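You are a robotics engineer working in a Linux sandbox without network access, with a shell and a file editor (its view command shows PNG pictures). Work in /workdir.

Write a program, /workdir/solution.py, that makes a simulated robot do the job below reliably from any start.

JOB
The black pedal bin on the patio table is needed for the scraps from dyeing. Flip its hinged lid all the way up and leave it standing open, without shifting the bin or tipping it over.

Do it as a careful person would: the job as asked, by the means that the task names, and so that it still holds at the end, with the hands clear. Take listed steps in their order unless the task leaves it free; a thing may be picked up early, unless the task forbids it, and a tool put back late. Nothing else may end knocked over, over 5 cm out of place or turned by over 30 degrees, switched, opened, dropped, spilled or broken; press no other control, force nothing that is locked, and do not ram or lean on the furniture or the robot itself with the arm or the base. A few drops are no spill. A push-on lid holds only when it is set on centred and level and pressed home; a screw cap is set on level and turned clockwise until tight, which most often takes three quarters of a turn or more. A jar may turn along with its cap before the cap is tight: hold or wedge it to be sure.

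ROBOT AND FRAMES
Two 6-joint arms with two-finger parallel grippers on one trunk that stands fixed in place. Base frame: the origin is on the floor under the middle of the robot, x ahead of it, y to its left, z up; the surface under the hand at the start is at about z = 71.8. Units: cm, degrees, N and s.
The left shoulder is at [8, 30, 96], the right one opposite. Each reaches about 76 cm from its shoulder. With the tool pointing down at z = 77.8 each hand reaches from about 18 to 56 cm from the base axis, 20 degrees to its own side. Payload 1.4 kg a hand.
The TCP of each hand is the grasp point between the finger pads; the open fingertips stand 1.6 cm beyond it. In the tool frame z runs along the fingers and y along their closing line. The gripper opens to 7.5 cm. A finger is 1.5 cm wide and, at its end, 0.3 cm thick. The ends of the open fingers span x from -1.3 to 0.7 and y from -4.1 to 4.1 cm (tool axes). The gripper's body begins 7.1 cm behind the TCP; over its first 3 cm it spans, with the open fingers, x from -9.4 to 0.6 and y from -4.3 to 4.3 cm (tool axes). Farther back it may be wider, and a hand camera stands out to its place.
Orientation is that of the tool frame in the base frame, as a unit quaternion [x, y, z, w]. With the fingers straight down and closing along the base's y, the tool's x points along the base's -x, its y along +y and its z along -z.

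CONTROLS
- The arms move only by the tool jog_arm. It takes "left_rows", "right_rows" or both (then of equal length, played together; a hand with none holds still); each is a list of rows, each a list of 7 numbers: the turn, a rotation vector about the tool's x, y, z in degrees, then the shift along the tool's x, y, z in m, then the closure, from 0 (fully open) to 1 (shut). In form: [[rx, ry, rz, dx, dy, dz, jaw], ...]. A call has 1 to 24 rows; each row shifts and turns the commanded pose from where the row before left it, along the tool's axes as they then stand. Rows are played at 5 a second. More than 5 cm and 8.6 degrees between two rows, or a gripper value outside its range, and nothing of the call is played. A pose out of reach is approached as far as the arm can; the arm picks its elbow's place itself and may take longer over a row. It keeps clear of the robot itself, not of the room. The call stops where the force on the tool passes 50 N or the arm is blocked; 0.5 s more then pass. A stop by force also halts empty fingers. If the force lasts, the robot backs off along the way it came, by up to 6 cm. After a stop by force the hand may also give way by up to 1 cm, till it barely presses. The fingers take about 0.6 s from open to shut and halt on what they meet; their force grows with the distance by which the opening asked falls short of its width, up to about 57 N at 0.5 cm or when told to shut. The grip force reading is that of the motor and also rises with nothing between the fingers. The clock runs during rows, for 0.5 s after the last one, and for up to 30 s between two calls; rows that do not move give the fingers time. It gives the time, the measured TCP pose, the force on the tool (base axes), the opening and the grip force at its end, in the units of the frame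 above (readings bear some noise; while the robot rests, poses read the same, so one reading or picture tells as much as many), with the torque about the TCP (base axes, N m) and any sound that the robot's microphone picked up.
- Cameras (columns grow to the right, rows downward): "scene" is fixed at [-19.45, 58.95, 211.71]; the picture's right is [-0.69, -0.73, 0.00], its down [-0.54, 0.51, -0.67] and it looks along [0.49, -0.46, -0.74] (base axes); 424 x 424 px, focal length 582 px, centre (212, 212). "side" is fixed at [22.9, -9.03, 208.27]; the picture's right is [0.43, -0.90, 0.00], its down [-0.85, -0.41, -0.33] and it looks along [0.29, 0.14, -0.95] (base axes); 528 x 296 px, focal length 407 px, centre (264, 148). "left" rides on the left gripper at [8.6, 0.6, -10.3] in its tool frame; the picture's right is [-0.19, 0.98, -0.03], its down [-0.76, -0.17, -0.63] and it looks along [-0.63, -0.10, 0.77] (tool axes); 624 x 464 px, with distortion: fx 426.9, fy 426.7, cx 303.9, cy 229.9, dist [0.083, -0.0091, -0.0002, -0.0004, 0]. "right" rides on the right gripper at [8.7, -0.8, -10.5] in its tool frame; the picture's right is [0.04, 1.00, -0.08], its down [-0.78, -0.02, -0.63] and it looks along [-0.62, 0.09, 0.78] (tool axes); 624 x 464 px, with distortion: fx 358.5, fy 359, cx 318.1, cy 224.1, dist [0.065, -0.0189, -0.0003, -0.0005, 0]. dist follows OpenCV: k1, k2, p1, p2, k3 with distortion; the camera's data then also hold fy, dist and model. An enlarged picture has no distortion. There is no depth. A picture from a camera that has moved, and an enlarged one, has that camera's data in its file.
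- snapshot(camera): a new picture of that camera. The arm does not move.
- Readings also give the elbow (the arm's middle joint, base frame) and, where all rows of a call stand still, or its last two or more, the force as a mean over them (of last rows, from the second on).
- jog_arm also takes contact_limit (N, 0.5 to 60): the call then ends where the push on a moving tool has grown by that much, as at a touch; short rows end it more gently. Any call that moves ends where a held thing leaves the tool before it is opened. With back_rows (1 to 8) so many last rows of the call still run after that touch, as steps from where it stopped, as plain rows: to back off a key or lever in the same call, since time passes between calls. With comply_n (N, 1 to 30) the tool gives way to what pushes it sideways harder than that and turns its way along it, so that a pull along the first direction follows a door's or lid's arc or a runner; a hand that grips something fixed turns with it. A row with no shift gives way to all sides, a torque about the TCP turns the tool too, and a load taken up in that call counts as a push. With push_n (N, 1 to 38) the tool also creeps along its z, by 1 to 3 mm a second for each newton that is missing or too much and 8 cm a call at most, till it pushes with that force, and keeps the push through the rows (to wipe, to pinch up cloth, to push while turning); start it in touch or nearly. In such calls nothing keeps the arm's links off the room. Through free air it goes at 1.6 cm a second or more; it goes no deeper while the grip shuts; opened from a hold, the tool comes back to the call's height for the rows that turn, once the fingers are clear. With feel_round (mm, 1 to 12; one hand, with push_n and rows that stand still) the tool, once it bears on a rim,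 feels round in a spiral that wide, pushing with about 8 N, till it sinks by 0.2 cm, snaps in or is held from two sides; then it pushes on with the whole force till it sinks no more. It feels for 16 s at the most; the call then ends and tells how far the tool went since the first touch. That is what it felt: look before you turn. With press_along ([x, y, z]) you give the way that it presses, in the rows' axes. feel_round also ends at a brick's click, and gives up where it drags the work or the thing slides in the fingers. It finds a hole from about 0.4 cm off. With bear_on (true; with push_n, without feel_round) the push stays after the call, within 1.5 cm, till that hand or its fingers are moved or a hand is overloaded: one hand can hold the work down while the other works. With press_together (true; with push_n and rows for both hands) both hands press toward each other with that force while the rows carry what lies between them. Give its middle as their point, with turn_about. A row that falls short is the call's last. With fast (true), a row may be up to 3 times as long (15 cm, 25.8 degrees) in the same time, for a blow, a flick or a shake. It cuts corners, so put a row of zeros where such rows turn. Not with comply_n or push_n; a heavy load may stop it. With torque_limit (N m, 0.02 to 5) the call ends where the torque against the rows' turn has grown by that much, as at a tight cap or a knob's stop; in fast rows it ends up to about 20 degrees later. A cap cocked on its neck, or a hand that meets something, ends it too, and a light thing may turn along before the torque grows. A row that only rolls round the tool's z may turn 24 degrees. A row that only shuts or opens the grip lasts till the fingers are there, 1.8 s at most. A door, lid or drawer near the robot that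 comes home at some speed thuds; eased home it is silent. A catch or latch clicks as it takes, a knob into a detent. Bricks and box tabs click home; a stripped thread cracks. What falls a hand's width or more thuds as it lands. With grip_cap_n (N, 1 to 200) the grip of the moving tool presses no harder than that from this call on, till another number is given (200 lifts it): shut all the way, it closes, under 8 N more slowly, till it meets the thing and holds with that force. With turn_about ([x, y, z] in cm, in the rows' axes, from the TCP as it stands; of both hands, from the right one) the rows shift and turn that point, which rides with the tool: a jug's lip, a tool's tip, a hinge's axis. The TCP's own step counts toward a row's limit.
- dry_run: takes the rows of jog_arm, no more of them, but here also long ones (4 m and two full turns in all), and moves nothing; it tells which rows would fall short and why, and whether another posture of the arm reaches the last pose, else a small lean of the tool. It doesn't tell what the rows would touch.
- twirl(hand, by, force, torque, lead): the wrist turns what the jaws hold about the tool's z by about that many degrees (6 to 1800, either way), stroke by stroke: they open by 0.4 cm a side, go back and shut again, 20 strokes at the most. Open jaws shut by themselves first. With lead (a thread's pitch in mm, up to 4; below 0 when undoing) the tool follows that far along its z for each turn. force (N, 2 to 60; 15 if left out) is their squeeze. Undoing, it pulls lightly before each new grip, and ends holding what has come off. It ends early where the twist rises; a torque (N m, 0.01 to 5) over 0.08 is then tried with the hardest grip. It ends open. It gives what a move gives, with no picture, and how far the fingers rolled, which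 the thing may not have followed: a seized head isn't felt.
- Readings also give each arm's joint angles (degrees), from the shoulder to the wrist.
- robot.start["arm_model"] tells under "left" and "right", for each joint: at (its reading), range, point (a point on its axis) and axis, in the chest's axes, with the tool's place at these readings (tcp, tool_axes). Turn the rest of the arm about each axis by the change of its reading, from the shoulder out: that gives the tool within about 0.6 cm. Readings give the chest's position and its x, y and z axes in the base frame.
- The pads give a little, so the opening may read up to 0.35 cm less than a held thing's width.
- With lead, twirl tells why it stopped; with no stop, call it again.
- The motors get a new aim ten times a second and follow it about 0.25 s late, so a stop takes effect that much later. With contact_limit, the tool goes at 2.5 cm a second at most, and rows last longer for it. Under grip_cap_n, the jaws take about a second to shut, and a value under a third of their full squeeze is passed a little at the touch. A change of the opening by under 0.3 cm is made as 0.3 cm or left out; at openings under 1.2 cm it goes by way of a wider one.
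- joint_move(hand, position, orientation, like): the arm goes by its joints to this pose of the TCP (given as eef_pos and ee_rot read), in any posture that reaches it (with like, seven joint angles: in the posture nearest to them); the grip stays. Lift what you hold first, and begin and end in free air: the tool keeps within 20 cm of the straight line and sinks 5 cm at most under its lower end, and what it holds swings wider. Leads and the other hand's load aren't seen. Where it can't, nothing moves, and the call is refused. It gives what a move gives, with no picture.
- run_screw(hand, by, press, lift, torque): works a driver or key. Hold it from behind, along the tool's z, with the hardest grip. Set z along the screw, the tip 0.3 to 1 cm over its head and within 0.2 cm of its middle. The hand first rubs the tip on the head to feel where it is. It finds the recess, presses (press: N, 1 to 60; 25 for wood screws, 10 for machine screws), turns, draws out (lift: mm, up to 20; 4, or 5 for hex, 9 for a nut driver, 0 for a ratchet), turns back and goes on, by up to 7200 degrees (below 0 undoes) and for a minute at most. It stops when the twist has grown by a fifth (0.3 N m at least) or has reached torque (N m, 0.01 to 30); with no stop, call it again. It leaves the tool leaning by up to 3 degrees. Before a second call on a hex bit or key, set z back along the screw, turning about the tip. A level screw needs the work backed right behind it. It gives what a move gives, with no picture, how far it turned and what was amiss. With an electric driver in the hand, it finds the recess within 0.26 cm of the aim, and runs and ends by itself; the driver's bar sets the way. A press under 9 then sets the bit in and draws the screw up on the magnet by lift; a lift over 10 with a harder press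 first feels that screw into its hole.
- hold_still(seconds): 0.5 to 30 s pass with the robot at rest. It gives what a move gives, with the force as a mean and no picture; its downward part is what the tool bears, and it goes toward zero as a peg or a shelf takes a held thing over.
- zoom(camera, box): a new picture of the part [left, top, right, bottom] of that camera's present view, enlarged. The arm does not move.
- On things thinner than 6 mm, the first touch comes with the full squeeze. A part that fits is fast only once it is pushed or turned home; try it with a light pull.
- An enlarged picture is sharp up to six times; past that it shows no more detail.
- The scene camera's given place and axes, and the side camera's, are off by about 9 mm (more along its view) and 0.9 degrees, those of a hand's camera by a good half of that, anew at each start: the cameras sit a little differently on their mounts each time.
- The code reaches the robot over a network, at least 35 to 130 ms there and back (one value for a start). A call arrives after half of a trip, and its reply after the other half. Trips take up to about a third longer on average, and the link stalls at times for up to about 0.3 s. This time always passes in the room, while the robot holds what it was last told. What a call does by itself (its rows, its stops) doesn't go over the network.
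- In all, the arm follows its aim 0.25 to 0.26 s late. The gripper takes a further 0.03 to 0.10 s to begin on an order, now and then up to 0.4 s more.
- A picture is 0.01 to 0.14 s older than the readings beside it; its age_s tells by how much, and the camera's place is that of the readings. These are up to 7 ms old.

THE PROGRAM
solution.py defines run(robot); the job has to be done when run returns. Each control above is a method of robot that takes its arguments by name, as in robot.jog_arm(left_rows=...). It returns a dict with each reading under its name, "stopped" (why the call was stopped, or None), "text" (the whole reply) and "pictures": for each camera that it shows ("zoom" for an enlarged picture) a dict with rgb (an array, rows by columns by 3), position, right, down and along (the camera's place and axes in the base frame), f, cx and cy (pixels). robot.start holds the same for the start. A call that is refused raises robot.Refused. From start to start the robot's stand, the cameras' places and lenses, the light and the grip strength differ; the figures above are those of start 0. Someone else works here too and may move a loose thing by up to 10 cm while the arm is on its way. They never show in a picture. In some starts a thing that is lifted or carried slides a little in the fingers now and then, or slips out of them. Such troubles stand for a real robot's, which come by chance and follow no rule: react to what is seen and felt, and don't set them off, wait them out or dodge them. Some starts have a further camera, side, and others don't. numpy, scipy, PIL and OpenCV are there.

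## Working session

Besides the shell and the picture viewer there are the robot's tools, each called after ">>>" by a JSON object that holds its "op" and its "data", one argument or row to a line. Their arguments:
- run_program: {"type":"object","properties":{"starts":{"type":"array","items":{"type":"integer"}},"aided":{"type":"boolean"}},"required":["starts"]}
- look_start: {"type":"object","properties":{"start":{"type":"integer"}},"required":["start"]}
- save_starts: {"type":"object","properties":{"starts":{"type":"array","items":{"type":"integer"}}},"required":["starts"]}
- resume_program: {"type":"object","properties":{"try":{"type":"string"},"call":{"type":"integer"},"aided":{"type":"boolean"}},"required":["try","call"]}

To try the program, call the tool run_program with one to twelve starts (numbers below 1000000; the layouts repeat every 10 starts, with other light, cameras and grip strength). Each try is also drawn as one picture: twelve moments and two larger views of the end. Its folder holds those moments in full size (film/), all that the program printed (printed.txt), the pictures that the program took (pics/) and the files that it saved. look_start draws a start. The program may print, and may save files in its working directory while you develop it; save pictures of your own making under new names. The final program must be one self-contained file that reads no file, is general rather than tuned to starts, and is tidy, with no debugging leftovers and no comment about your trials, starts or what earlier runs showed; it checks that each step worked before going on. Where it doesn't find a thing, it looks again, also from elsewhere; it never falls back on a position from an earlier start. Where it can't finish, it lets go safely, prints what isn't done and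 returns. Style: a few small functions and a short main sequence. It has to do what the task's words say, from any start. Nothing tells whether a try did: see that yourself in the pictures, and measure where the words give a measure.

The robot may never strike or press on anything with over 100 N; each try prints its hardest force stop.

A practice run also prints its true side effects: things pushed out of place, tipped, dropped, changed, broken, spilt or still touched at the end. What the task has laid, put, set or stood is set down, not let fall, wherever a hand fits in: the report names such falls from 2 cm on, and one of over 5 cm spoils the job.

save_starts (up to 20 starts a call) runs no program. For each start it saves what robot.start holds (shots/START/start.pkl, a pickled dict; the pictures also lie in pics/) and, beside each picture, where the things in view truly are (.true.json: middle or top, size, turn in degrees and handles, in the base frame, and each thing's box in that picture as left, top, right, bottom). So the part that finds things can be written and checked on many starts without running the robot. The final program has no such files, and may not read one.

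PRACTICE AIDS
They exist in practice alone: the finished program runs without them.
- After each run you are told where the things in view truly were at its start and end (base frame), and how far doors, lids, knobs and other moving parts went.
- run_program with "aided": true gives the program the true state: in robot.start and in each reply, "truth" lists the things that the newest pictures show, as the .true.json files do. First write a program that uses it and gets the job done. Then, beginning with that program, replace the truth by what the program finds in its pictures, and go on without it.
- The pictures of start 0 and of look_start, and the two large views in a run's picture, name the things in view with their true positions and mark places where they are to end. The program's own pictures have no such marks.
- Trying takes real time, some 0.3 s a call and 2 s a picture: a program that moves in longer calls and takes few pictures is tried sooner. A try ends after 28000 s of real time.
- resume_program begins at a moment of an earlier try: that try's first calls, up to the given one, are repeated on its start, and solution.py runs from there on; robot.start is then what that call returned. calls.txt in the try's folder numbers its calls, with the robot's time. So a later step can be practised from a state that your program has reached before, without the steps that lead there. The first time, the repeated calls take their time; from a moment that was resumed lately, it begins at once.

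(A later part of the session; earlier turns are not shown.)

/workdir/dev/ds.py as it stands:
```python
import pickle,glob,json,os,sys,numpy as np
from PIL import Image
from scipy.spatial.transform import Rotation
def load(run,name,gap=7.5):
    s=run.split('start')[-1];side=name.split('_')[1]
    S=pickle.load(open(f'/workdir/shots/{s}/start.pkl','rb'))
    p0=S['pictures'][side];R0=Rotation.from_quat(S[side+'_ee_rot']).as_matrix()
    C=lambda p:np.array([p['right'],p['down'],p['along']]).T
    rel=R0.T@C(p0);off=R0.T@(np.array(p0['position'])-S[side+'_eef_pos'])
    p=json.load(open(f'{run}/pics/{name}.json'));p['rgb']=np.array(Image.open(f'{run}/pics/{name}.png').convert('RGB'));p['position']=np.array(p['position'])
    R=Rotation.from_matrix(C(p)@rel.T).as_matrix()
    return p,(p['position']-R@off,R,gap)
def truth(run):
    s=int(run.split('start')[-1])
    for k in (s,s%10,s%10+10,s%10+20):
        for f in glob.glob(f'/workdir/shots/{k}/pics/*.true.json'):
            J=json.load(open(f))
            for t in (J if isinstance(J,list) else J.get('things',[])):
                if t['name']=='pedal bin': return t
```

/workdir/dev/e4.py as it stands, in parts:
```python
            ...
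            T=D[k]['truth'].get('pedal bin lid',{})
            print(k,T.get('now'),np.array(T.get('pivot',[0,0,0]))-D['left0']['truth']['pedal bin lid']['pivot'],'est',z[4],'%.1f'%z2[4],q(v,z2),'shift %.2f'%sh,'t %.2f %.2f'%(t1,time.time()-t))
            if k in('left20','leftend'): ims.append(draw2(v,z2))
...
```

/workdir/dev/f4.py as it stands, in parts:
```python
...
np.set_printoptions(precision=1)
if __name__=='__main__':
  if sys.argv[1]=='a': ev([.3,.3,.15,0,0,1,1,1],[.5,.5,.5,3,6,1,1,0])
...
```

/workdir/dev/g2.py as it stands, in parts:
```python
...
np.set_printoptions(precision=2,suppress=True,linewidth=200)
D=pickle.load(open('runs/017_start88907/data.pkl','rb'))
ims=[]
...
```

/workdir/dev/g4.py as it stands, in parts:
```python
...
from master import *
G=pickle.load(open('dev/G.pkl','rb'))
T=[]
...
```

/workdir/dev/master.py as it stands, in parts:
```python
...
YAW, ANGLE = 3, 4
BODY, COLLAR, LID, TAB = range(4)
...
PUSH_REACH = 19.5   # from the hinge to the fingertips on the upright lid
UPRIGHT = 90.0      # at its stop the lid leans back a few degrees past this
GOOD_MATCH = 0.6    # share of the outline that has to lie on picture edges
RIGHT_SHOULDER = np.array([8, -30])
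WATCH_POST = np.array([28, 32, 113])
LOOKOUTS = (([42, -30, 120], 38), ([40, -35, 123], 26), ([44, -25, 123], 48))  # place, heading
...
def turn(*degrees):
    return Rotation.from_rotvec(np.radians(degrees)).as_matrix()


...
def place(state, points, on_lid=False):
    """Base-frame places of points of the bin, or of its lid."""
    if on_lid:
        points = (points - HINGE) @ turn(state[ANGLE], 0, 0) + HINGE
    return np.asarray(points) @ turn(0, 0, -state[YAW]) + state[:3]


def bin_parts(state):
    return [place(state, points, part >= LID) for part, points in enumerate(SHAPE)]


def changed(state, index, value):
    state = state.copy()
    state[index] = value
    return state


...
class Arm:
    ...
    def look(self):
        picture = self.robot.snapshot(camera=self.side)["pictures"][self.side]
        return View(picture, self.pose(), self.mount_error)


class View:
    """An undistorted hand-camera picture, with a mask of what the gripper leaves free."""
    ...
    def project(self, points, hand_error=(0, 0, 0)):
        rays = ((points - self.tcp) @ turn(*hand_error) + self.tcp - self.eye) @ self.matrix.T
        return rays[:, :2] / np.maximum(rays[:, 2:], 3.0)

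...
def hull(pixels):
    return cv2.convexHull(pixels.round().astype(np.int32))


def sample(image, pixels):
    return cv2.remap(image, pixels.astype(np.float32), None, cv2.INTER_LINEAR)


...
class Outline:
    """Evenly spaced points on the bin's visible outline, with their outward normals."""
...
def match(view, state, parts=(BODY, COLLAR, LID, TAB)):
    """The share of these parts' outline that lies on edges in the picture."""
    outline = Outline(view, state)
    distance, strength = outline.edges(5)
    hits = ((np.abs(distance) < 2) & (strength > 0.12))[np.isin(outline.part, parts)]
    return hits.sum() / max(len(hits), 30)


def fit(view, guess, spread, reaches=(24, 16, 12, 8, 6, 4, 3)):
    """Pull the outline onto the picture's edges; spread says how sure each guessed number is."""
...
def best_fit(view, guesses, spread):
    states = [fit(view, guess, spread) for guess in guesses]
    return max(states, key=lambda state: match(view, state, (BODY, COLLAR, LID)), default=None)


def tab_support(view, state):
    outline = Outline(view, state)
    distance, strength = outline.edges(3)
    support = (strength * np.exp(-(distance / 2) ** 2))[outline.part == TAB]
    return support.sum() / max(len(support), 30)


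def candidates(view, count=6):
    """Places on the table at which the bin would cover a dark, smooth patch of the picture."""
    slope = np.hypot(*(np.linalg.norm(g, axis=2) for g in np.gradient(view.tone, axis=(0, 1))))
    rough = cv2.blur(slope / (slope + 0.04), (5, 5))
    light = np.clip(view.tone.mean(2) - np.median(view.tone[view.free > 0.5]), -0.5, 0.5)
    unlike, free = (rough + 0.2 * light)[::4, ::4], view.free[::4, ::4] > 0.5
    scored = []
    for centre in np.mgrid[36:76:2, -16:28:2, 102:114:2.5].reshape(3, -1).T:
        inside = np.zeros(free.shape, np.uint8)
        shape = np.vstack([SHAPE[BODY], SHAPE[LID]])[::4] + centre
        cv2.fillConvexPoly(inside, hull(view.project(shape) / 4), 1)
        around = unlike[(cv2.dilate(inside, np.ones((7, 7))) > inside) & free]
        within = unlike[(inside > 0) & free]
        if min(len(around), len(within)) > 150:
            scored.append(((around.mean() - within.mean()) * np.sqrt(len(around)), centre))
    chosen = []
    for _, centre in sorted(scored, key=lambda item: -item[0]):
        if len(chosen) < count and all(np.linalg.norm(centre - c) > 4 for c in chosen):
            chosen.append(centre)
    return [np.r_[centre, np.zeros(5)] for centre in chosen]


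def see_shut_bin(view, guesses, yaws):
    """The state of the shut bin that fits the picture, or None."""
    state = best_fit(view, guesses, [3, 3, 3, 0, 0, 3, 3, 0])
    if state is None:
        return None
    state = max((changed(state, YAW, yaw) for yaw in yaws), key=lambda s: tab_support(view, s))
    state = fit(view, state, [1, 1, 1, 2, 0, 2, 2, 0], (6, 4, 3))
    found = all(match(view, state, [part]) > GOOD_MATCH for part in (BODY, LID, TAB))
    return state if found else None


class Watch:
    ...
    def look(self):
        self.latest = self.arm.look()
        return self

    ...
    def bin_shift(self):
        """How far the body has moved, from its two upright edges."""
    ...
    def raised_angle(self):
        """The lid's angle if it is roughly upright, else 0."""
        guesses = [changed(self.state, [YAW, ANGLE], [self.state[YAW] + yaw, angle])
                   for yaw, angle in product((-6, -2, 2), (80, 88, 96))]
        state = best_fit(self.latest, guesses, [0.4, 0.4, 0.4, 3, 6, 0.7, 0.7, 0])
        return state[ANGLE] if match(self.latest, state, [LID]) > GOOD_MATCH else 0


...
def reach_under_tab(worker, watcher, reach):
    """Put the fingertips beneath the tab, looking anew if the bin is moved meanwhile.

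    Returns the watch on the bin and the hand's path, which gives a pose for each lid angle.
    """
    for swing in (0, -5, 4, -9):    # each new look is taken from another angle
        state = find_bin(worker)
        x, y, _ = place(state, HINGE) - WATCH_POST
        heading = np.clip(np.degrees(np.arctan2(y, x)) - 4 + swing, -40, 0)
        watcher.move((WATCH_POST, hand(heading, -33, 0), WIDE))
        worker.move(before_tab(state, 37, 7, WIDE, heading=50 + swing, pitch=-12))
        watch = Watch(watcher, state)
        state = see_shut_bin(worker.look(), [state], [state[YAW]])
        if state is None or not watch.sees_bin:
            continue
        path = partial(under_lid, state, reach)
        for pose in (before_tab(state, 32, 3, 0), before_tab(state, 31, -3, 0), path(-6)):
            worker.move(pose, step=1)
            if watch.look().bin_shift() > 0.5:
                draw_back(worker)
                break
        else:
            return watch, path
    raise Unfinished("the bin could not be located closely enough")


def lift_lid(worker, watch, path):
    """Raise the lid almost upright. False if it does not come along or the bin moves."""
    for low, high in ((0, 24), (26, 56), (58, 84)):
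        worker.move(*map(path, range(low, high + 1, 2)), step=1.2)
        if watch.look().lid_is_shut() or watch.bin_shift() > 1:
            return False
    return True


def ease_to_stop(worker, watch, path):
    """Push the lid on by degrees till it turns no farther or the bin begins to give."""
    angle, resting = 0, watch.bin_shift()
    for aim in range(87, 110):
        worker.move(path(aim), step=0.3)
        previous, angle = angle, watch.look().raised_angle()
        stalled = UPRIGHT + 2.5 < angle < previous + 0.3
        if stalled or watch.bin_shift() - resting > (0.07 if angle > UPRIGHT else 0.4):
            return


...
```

View /workdir/dev/m.png

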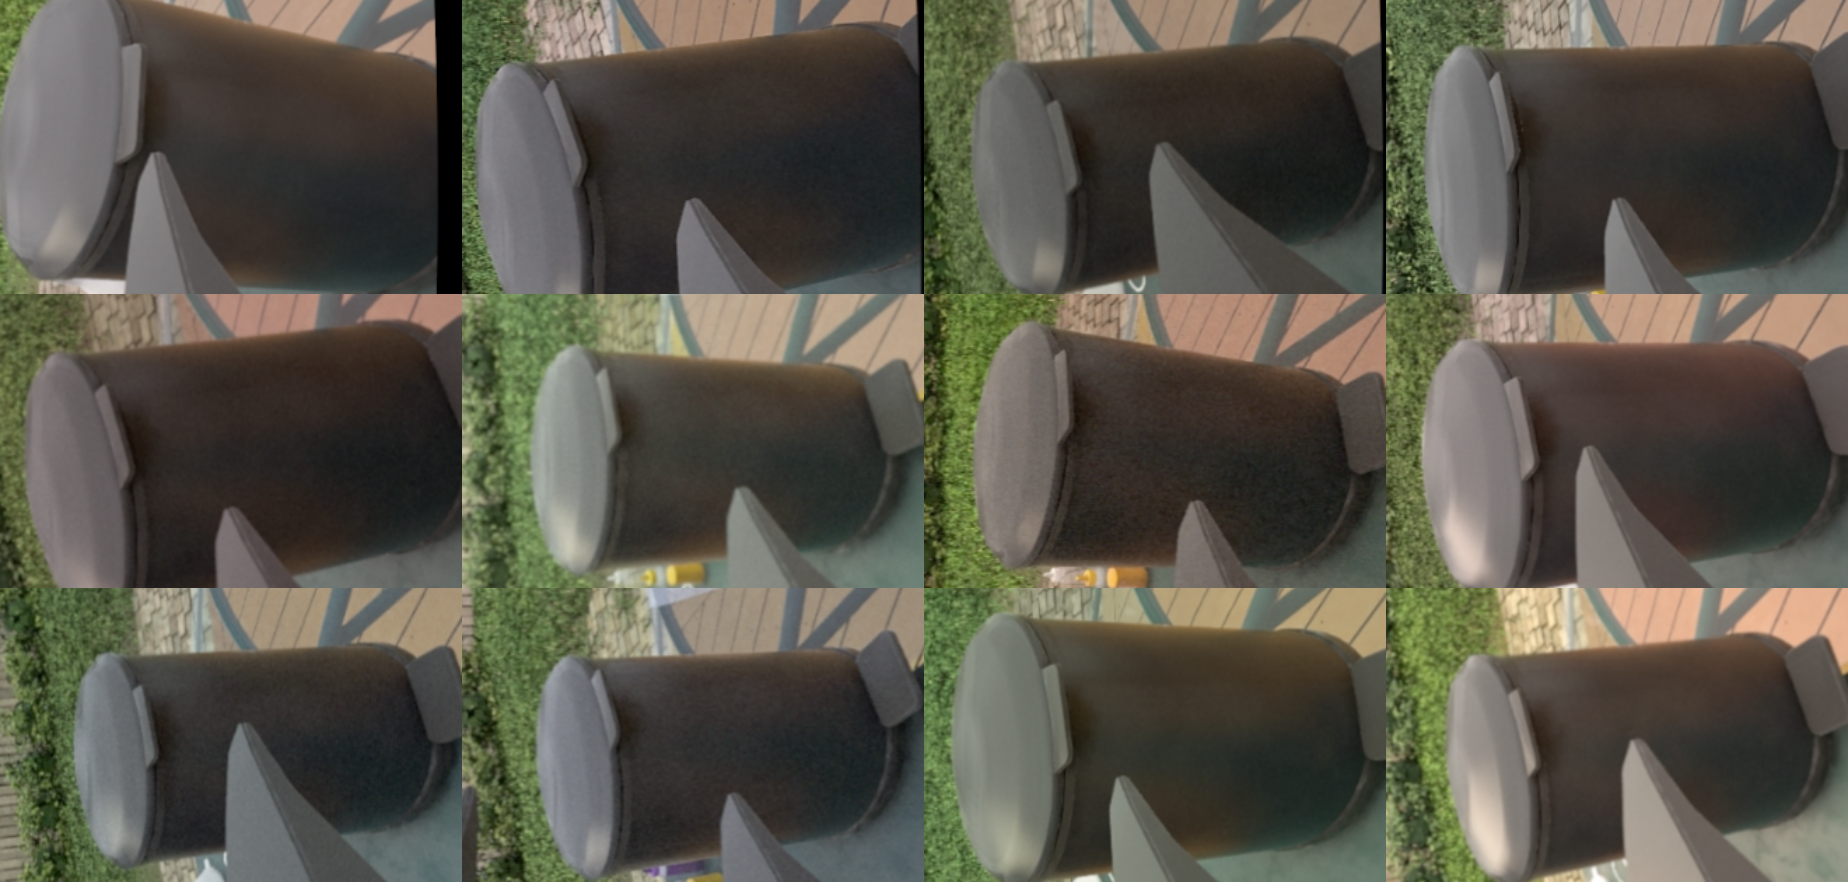

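```bash
cd /workdir && cat > dev/g5.py <<'E'
import sys,time;sys.path.insert(0,'dev')
from ds import *
from master import *
np.set_printoptions(precision=2,suppress=True,linewidth=200)
G=pickle.load(open('dev/G.pkl','rb'))
def tilted(view,state,deg):
    s=changed(state,5,state[5]+deg)
    s[:3]=(state[:3]-view.tcp)@turn(*state[5:])@turn(*s[5:]).T+view.tcp
    return s
def ends(view,state):
    out=[]
    for side in (-1,1):
        on=np.array([(side*x,y,.4) for x in (1.8,2.2,2.6) for y in (-13.3,-13.6,-13.9,-14.2)])
        px=np.array([view.project(place(state,p),state[5:]) for p in (on,on@turn(0,0,-9*side))])
        a,b=sample(view.tone,px).mean(2)
        out.append(np.mean(np.clip(a-b,-.3,.3)*sample(view.free,px).min(0)))
    return out
def sc(view,state):
    e=ends(view,state);return min(e)+.3*max(e)
if __name__=='__main__':
  Y=np.arange(-40,41.);T=np.arange(-8,8.1)
  for g in G:
    v=View(*g['a'],g['m']);s=g['s'];t0=time.time()
    M=np.array([[sc(v,changed(tilted(v,s,t),YAW,y)) for y in Y] for t in T])
    i,j=np.unravel_index(M.argmax(),M.shape)
    far=M[:,np.abs(Y-s[3])>8]
    v2=View(*g['b'],g['m']);M2=np.array([sc(v2,tilted(v2,g['s2'],t)) for t in T])
    print(g['run'][14:],'tilt',T[i],'dyaw %.1f best %.2f false %.2f'%(Y[j]-s[3],M.max(),far.max()),np.array(ends(v,s)),'| close',T[M2.argmax()],np.array(ends(v2,g['s2'])))
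  print(time.time()-t0)
E
python3 dev/g5.py
```

```text
28 tilt 0.0 dyaw 0.5 best 0.39 false 0.24 [0.3 0.3] | close 0.0 [0.3 0.3]
20 tilt 0.0 dyaw 0.5 best 0.39 false 0.31 [0.3 0.3] | close 0.0 [0.3 0.3]
21 tilt 0.0 dyaw 0.3 best 0.39 false 0.17 [0.3 0.3] | close 0.0 [0.3 0.3]
22 tilt 0.0 dyaw -0.2 best 0.39 false 0.36 [0.3 0.3] | close 0.0 [0.3 0.3]
23 tilt 1.0 dyaw -0.3 best 0.39 false 0.36 [0.3  0.29] | close 0.0 [0.3 0.3]
24 tilt 1.0 dyaw -0.6 best 0.39 false 0.32 [0.3  0.29] | close 0.0 [0.3 0.3]
25 tilt 0.0 dyaw 0.3 best 0.39 false 0.36 [0.3 0.3] | close 0.0 [0.3 0.3]
26 tilt 0.0 dyaw 0.8 best 0.39 false 0.30 [0.3 0.3] | close 0.0 [0.3 0.3]
27 tilt 0.0 dyaw -0.1 best 0.39 false 0.22 [0.3 0.3] | close 0.0 [0.3 0.3]
29 tilt 0.0 dyaw 0.1 best 0.39 false 0.31 [0.3 0.3] | close 0.0 [0.3 0.3]
1018 tilt 0.0 dyaw 0.2 best 0.39 false 0.28 [0.3 0.3] | close 0.0 [0.3 0.3]
1129 tilt 0.0 dyaw 0.5 best 0.39 false 0.31 [0.3 0.3] | close 0.0 [0.3 0.3]
130 tilt 0.0 dyaw -0.4 best 0.39 false 0.31 [0.3 0.3] | close 0.0 [0.3 0.3]
241 tilt 0.0 dyaw -0.3 best 0.39 false 0.23 [0.3 0.3] | close 0.0 [0.3 0.3]
352 tilt -1.0 dyaw 46.8 best 0.39 false 0.39 [0.3 0.3] | close 0.0 [0.3 0.3]
463 tilt 1.0 dyaw -1.8 best 0.39 false 0.38 [0.3  0.29] | close 0.0 [0.3 0.3]
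574 tilt 0.0 dyaw 0.4 best 0.39 false 0.37 [0.3 0.3] | close 0.0 [0.3 0.3]
685 tilt 1.0 dyaw 0.6 best 0.39 false 0.36 [0.3  0.25] | close 0.0 [0.3 0.3]
796 tilt 1.0 dyaw -0.0 best 0.39 false 0.25 [0.3  0.19] | close 0.0 [0.3 0.3]
807 tilt 0.0 dyaw 0.5 best 0.39 false 0.20 [0.3 0.3] | close 0.0 [0.3 0.3]
109128 tilt 0.0 dyaw -0.4 best 0.39 false 0.28 [0.3 0.3] | close 0.0 [0.3 0.3]
14123 tilt 0.0 dyaw -0.4 best 0.39 false 0.36 [0.3 0.3] | close 0.0 [0.3 0.3]
230349 tilt 0.0 dyaw 0.4 best 0.39 false 0.36 [0.3 0.3] | close 0.0 [0.3 0.3]
25344 tilt 0.0 dyaw 0.2 best 0.39 false 0.25 [0.3 0.3] | close 0.0 [0.3 0.3]
31470 tilt 0.0 dyaw 0.2 best 0.39 false 0.29 [0.3 0.3] | close 0.0 [0.3 0.3]
451565 tilt 1.0 dyaw -0.3 best 0.39 false 0.36 [0.3  0.27] | close 0.0 [0.3 0.3]
46565 tilt 0.0 dyaw 0.6 best 0.39 false 0.30 [0.3 0.3] | close 0.0 [0.3 0.3]
52681 tilt 0.0 dyaw -0.3 best 0.39 false 0.30 [0.3 0.3] | close 0.0 [0.3 0.3]
672787 tilt 1.0 dyaw 0.5 best 0.39 false 0.17 [0.3  0.27] | close 0.0 [0.3 0.3]
67786 tilt 1.0 dyaw 1.2 best 0.39 false 0.35 [0.3  0.19] | close 0.0 [0.3 0.3]
73902 tilt 0.0 dyaw 0.1 best 0.39 false 0.26 [0.3 0.3] | close 0.0 [0.3 0.3]
88907 tilt 0.0 dyaw 0.2 best 0.39 false 0.23 [0.3 0.3] | close -1.0 [0.3 0. ]
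0.1682734489440918
```

```bash
cd /workdir && cat > dev/g6.py <<'E'
import sys,time;sys.path.insert(0,'dev')
from g5 import *
def mask(view,state):
    m=np.zeros_like(view.free)
    cv2.fillConvexPoly(m,hull(view.project(np.vstack(bin_parts(state)[:TAB]),state[5:])),1)
    return m*view.free
def ends(view,state,m):
    out=[]
    for side in (-1,1):
        on=np.array([(side*x,y,.4) for x in (1.8,2.2,2.6) for y in (-13.3,-13.6,-13.9,-14.2)])
        px=np.array([view.project(place(state,p),state[5:]) for p in (on,on@turn(0,0,-9*side))])
        a,b=sample(view.tone,px).mean(2)
        out.append(np.mean(np.tanh((a-b)*3)*sample(m,px).min(0)))
    return out
def sc(view,state,m):
    e=ends(view,state,m);return min(e)+.3*max(e)
Y=np.arange(-40,41.);T=np.arange(-6,6.1)
D=pickle.load(open('runs/017_start88907/data.pkl','rb'))
X=[d for d in D if d.get('state') is not None]
R=[]
for g in G:
    v=View(*g['a'],g['m']);s=g['s'];m=mask(v,s)
    M=np.array([[sc(v,changed(tilted(v,s,t),YAW,y),m) for y in Y] for t in T])
    i,j=np.unravel_index(M.argmax(),M.shape)
    far=M[:,np.abs(Y-s[3])>8]
    v2=View(*g['b'],g['m']);m2=mask(v2,g['s2']);M2=np.array([sc(v2,tilted(v2,g['s2'],t),m2) for t in T])
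    R.append([T[i],Y[j]-s[3],M.max(),far.max(),*ends(v,s,m),T[M2.argmax()],*ends(v2,g['s2'],m2)])
R=np.array(R);print(R.min(0),R.max(0),np.median(R,0),sep='\n')
for d in X[:3]:
    v=View(d['pic'],d['pose'],d['m']);s=d['state'];m=mask(v,s)
    M=np.array([[sc(v,changed(tilted(v,s,t),YAW,y),m) for y in Y] for t in T])
    i,j=np.unravel_index(M.argmax(),M.shape);print(T[i],Y[j],M.max(),np.array(ends(v,s,m)))
E
python3 dev/g6.py
```

```text
[ 0.   -1.4   1.19  0.21  0.97  0.54  0.    0.99  0.  ]
[1.   1.21 1.27 0.49 1.   0.97 0.   1.   0.99]
[0.   0.11 1.24 0.29 0.99 0.94 0.   1.   0.98]
-2.0 3.0 1.2498144 [0.28 0.08]
-5.0 4.0 0.2992401 [0.4  0.12]
0.0 9.0 0.94952565 [-0.38 -0.79]
```

```bash
cd /workdir && cp dev/master.py dev/master_v1.py && python3 - <<'E'
s=open('dev/master.py').read()
a=s.index('def tab_support(');b=s.index('def candidates(')
s=s[:a]+'''def tilted(view, state, degrees):
    """The state with another hand error about x, but at the same place in the picture."""
    new = changed(state, 5, state[5] + degrees)
    new[:3] = (state[:3] - view.tcp) @ turn(*state[5:]) @ turn(*new[5:]).T + view.tcp
    return new


def find_tab(view, state, yaws):
    """The state in which the tab's ends are clearly lighter than the bin beside them, or None."""
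    on_bin = np.zeros_like(view.free)
    cv2.fillConvexPoly(on_bin, hull(view.project(np.vstack(bin_parts(state)[:TAB]), state[5:])), 1)
    on_bin *= view.free
    end = np.array(list(product((1.8, 2.2, 2.6), (-13.3, -13.6, -13.9, -14.2), [0.4])))
    points = np.vstack([end @ turn(0, 0, -aside) * [side, 1, 1]
                        for aside in (0, 9) for side in (-1, 1)])

    def contrast(trial):
        pixels = view.project(place(trial, points), trial[5:]).reshape(2, -1, 2)
        tab, beside = sample(view.tone, pixels).mean(2)
        return np.mean(np.tanh(3 * (tab - beside)) * sample(on_bin, pixels).min(0))

    trials = [tilted(view, state, degrees) for degrees in range(-6, 7)]
    best = max((changed(trial, YAW, yaw) for trial in trials for yaw in yaws), key=contrast)
    return best if contrast(best) > 0.35 else None


'''+s[b:]
old=s[s.index('    state = best_fit(view, guesses, [3, 3, 3, 0, 0, 3, 3, 0])'):s.index('    state = fit(view, state, [1, 1, 1, 2, 0')]
s=s.replace(old,'''    state = best_fit(view, guesses, [3, 3, 3, 0, 0, 3, 3, 0])
    if state is not None:
        state = find_tab(view, state, yaws)
    if state is None:
        return None
''')
s=s.replace("see_shut_bin(worker.look(), [state], [state[YAW]])","see_shut_bin(worker.look(), [state], [state[YAW]])")
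open('dev/master.py','w').write(s)
E
cat > dev/g7.py <<'E'
import sys,time;sys.path.insert(0,'dev')
from ds import *
import master,master_v1
from master import *
np.set_printoptions(precision=2,suppress=True,linewidth=200)
G=pickle.load(open('dev/G.pkl','rb'))
D=pickle.load(open('runs/017_start88907/data.pkl','rb'))
X=[d for d in D if d['side']=='right'][1:]
v=View(X[0]['pic'],X[0]['pose'],X[0]['m']);s=see_shut_bin(v,candidates(v),np.arange(-40,41.));print(s)
v2=View(X[1]['pic'],X[1]['pose'],X[1]['m']);print(see_shut_bin(v2,[s],[s[3]]), 'wrong guess ->',see_shut_bin(v2,[X[0]['state']],[X[0]['state'][3]]))
for d in X[2:4]:
    v=View(d['pic'],d['pose'],d['m']);print('open',see_shut_bin(v,candidates(v),np.arange(-40,41.)))
rng=np.random.default_rng(0)
for M in (master_v1,master):
  rng=np.random.default_rng(0);n=bad=none=bad2=none2=0;E=[]
  for g in G:
    v=View(*g['a'],g['m']);v2=View(*g['b'],g['m'])
    for k in range(6):
        guess=np.r_[g['c'][0][:3]+rng.uniform(-1,1,3)*[1.5,2,3],0,0,rng.normal(0,2),0,0]
        s=M.see_shut_bin(v,[guess],np.arange(-40,41.));n+=1
        if s is None: none+=1;continue
        if abs(s[3]-g['s'][3])>4: bad+=1
        s2=M.see_shut_bin(v2,[s],[s[3]])
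        if s2 is None: none2+=1;continue
        tab=lambda s:place(s,np.array([0,-13.3,0]))
        e=np.linalg.norm(tab(s2)-tab(g['s2']));E.append(e);bad2+=e>1
  print(M.__name__,n,'none',none,'wrong yaw',bad,'none2',none2,'bad2',bad2,np.percentile(E,[50,90,100]))
E
timeout 560 python3 dev/g7.py
```

```text
[ 49.76  11.47 107.47   3.76   0.     1.57   1.56   0.  ]
[ 50.31  11.57 107.56   3.76   0.     0.92   1.61   0.  ] wrong guess -> None
open [ 50.01  14.55 111.32  -8.97   0.     9.16  -0.73   0.  ]
open [ 50.1   15.46 112.2    4.14   0.     9.65  -1.29   0.  ]
master_v1 192 none 40 wrong yaw 14 none2 7 bad2 12 [0.   0.01 7.53]
master 192 none 40 wrong yaw 4 none2 4 bad2 4 [0.   0.   5.49]
```

```bash
cd /workdir && cat > dev/g8.py <<'E'
import sys,time;sys.path.insert(0,'dev')
from ds import *
src=open('dev/master.py').read().replace("    return best if contrast(best)","    C.append(contrast(best));S.append(state)\n    return best if contrast(best)")
C=[];S=[];exec(src)
np.set_printoptions(precision=2,suppress=True,linewidth=200)
G=pickle.load(open('dev/G.pkl','rb'))
def draw(v,s):
    im=np.clip(v.rgb**.7*255**.3,0,255).astype(np.uint8).copy()
    o=Outline(v,s)
    for p,k in zip(o.at,o.part): cv2.circle(im,tuple(p.round().astype(int)),1,[(255,0,0),(0,255,0),(0,255,255),(255,255,0)][k],-1)
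    return im
rng=np.random.default_rng(0);ims=[];ok=[]
for g in G:
    v=View(*g['a'],g['m']);v2=View(*g['b'],g['m'])
    for k in range(6):
        guess=np.r_[g['c'][0][:3]+rng.uniform(-1,1,3)*[1.5,2,3],0,0,rng.normal(0,2),0,0]
        s=see_shut_bin(v,[guess],np.arange(-40,41.))
        if s is None: continue
        c=C[-1];s0=S[-1]
        s2=see_shut_bin(v2,[s],[s[3]])
        if abs(s[3]-g['s'][3])>4 or s2 is None:
            print(g['run'][14:],s0-g['s'],'\n   ',s-g['s'],'%.2f %.2f'%(c,C[-1]),s2 is None)
            if s2 is not None: ims.append(np.vstack([draw(v,s),draw(v2,s2)]))
        else: ok.append([c,C[-1],match(v,s,[TAB]),match(v2,s2,[TAB])])
print(np.percentile(ok,[0,2,10,50],axis=0))
if ims: cv2.imwrite('dev/m.png',cv2.resize(np.hstack(ims[:4]),None,fx=.7,fy=.7,interpolation=cv2.INTER_AREA)[...,::-1])
E
timeout 560 python3 dev/g8.py
```

```text
22 [-3.36 -4.93  3.6   7.78  0.    2.61 -1.63  0.  ] 
    [-3.33 -4.93  3.62  7.2   0.    2.61 -1.71  0.  ] 0.97 0.52 True
463 [-3.22 -5.45  3.28 -5.83  0.    2.47 -1.22  0.  ] 
    [-3.17 -5.47  3.37  5.25  0.    2.56 -1.43  0.  ] 0.94 0.45 True
463 [-3.22 -5.46  3.28 -5.83  0.    2.46 -1.23  0.  ] 
    [-3.17 -5.47  3.37  5.27  0.    2.56 -1.43  0.  ] 0.94 0.45 True
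463 [-3.25 -5.51  3.31 -5.83  0.    2.49 -1.22  0.  ] 
    [-3.17 -5.47  3.37  5.28  0.    2.56 -1.43  0.  ] 0.94 0.44 True
[[0.67 0.42 0.78 0.86]
 [0.87 0.5  0.85 0.9 ]
 [0.93 0.93 0.97 1.  ]
 [0.96 0.98 1.   1.  ]]
```

```bash
cd /workdir && sed -i "s/if abs(s\[3\]-g\['s'\]\[3\])>4 or s2 is None:/if s2 is None: continue\n        if np.linalg.norm(s2[:3]-g['s2'][:3])>.7:/; s/,s2 is None)/,s2-g['s2'],np.array([match(w,t,[p]) for w,t in ((v,s),(v2,s2)) for p in (0,2,3)]))/" dev/g8.py && timeout 560 python3 dev/g8.py
```

```text
25 [-2.48 -3.54  2.59  1.32  0.    1.69 -1.13  0.  ] 
    [-2.48 -3.52  2.56  3.29  0.    1.68 -1.11  0.  ] 0.97 0.42 [-1.67 -4.29  3.27  2.66  0.    5.7  -2.09  0.  ] [0.77 0.77 0.98 0.8  0.63 0.86]
29 [-1.58 -2.81  2.19  4.15  0.    1.53 -0.9   0.  ] 
    [-1.5  -2.7   2.13  1.83  0.    1.5  -0.88  0.  ] 0.98 0.99 [-0.52 -1.23  0.8   1.37  0.    0.93 -0.41  0.  ] [0.77 0.62 0.85 0.89 0.67 0.87]
241 [-2.21 -3.74  2.74 -0.31  0.    2.45 -0.79  0.  ] 
    [-1.99 -3.52  2.61  1.97  0.    2.25 -1.03  0.  ] 0.97 0.47 [-1.41 -4.13  3.22  2.28  0.    5.33 -1.9   0.  ] [0.81 0.62 0.79 0.82 0.64 0.9 ]
46565 [-2.31 -3.47  2.47  0.55  0.    1.44 -1.15  0.  ] 
    [-2.37 -3.51  2.47  3.42  0.    1.47 -1.09  0.  ] 0.96 0.93 [-1.32 -3.66  2.02  3.15  0.    2.39 -0.87  0.  ] [0.87 0.61 0.86 0.76 0.67 0.88]
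[[0.67 0.5  0.78 1.  ]
 [0.87 0.5  0.86 1.  ]
 [0.93 0.93 0.97 1.  ]
 [0.96 0.98 1.   1.  ]]
```

View /workdir/dev/m.png

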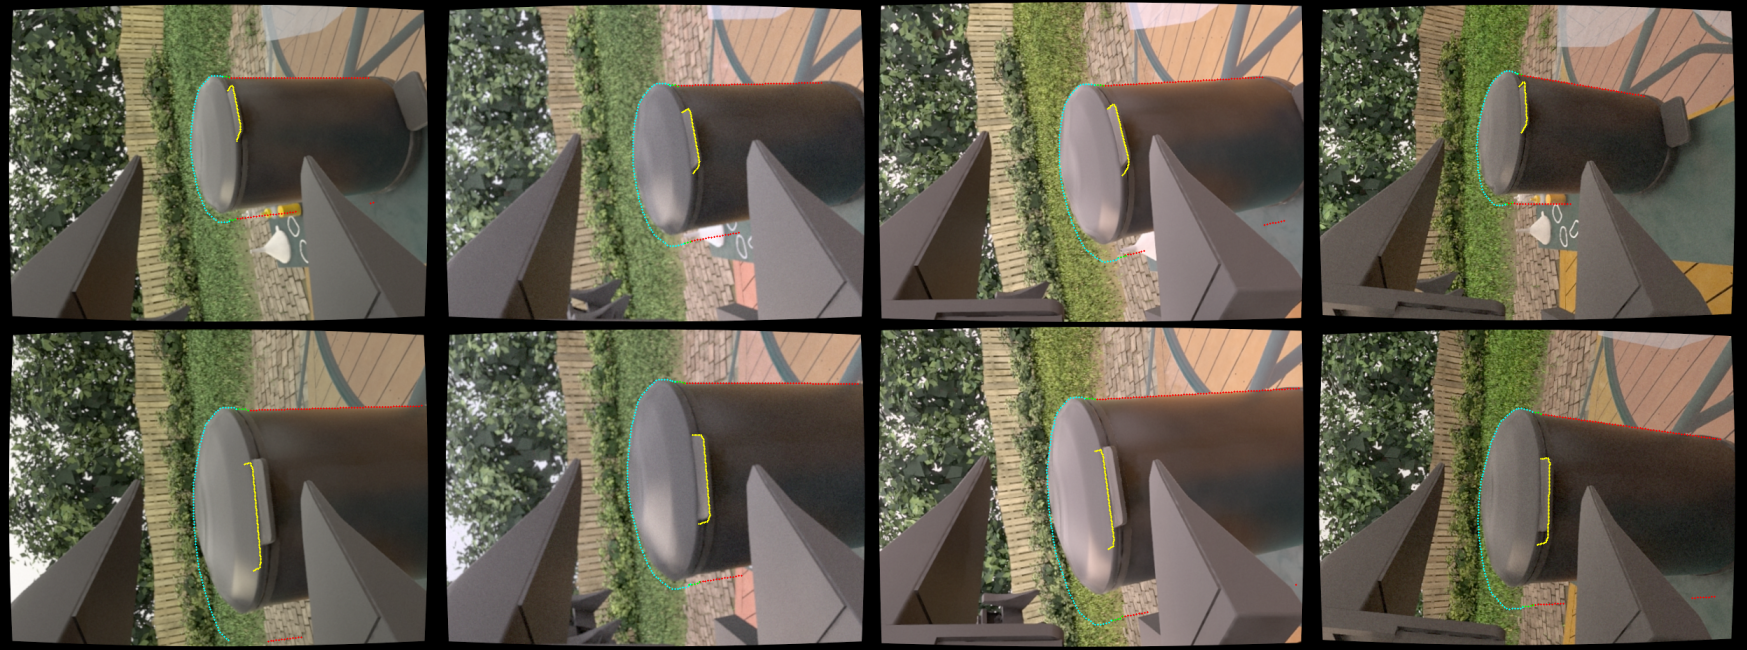

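```bash
cd /workdir && cat > dev/g9.py <<'E'
import sys,time;sys.path.insert(0,'dev')
from ds import *
src=open('dev/master.py').read().replace("    return best if contrast(best)","    C.append(contrast(best))\n    return best if contrast(best)")
C=[];exec(src)
np.set_printoptions(precision=2,suppress=True,linewidth=200)
G=pickle.load(open('dev/G.pkl','rb'))
rng=np.random.default_rng(int(sys.argv[1]))
def aug(p,k,b,gain,n):
    if k==0: return p
    p=dict(p);im=cv2.GaussianBlur(p['rgb'].astype(np.float32),(0,0),b)*gain
    p['rgb']=np.clip(im+rng.normal(0,n,im.shape),0,255).astype(np.uint8);return p
for k in (int(sys.argv[1]),2,3):
  ok=[]
  for g in G:
    a=(k,rng.uniform(.3,.9),rng.uniform(.7,1.2),rng.uniform(1,4));m=g['m']+(k>0)*rng.normal(0,.05,3)
    v=View(aug(g['a'][0],*a),g['a'][1],m);v2=View(aug(g['b'][0],*a),g['b'][1],m)
    s=see_shut_bin(v,candidates(v),np.arange(-40,41.))
    s2=None if s is None else see_shut_bin(v2,[s],[s[3]])
    if s2 is None: print('NONE',g['run'],s);continue
    ok.append([*C[-2:],*[match(w,t,[p]) for w,t in ((v,s),(v2,s2)) for p in (0,2,3)],-abs(s2[3]-g['t']['yaw']),-np.linalg.norm(s2[:3]-g['s2'][:3])])
  print(k,len(ok));print(np.percentile(ok,[0,10,50],axis=0))
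E
(OMP_NUM_THREADS=1 timeout 560 python3 dev/g9.py 0 > dev/a.txt & OMP_NUM_THREADS=1 timeout 560 python3 dev/g9.py 1 > dev/b.txt; wait); cat dev/a.txt dev/b.txt
```

```text
0 32
[[ 0.91  0.5   0.79  0.82  0.78  0.77  0.88  1.   -2.42 -0.01]
 [ 0.94  0.95  0.84  0.88  0.97  0.95  0.92  1.   -1.65 -0.  ]
 [ 0.96  0.99  0.95  0.93  1.    0.99  0.96  1.   -0.38 -0.  ]]
2 32
[[ 0.89  0.5   0.82  0.83  0.86  0.76  0.87  1.   -2.51 -0.15]
 [ 0.93  0.93  0.88  0.89  0.97  0.95  0.91  1.   -1.67 -0.13]
 [ 0.96  0.98  0.97  0.92  1.    0.98  0.96  1.   -0.38 -0.08]]
3 32
[[ 0.9   0.5   0.82  0.84  0.91  0.79  0.89  1.   -2.43 -0.17]
 [ 0.93  0.94  0.9   0.88  1.    0.95  0.91  1.   -1.65 -0.14]
 [ 0.95  0.98  0.97  0.93  1.    0.99  0.95  1.   -0.4  -0.07]]
1 32
[[ 0.9   0.5   0.82  0.83  0.86  0.76  0.87  1.   -2.5  -0.16]
 [ 0.93  0.94  0.86  0.89  0.97  0.94  0.91  1.   -1.68 -0.13]
 [ 0.96  0.98  0.96  0.92  1.    0.99  0.96  1.   -0.37 -0.08]]
2 32
[[ 0.91  0.5   0.8   0.84  0.89  0.78  0.87  1.   -2.49 -0.15]
 [ 0.93  0.94  0.86  0.89  0.98  0.95  0.92  1.   -1.64 -0.13]
 [ 0.95  0.98  0.96  0.92  1.    0.99  0.96  1.   -0.4  -0.09]]
3 32
[[ 0.91  0.5   0.84  0.84  0.89  0.72  0.88  1.   -2.44 -0.16]
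 [ 0.93  0.93  0.86  0.88  0.97  0.96  0.91  1.   -1.69 -0.12]
 [ 0.96  0.98  0.96  0.92  1.    0.99  0.95  1.   -0.38 -0.09]]
```

```bash
cd /workdir && python3 - <<'E'
s=open('dev/master.py').read()
def rep(a,b):
    global s
    assert s.count(a)==1,a
    s=s.replace(a,b)
rep('''    found = all(match(view, state, [part]) > GOOD_MATCH for part in (BODY, LID, TAB))
    return state if found else None
''','''    body, lid, tab = (match(view, state, [part]) for part in (BODY, LID, TAB))
    return state if min(body, tab) > GOOD_MATCH and lid > CLOSE_MATCH else None
''')
rep('''GOOD_MATCH = 0.6    # share of the outline that has to lie on picture edges
''','''GOOD_MATCH = 0.6    # share of the outline that has to lie on picture edges
CLOSE_MATCH = 0.72  # the same for the shut lid, whose width tells the distance
''')
rep('''UPRIGHT = 90.0 ''','''LIFTED = 74         # from this angle on, the lid is watched step by step
UPRIGHT = 90.0 ''')
rep('(58, 84))','(58, LIFTED))')
rep('''Raise the lid almost upright.''','''Raise the lid most of the way.''')
rep('''    angle, resting = 0, watch.bin_shift()
    for aim in range(87, 110):
''','''    aim, angle, resting = LIFTED, watch.raised_angle(), watch.bin_shift()
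    while aim < UPRIGHT + 20:
        aim += 3 if max(aim, angle) < UPRIGHT - 5 else 1
''')
rep('(80, 88, 96))','(72, 80, 88, 96))')
open('dev/master.py','w').write(s)
E
awk 'length>100' dev/master.py; wc -l dev/master.py; cat dev/master.py dev/tail.py > solution.py
```

```text
517 dev/master.py
```

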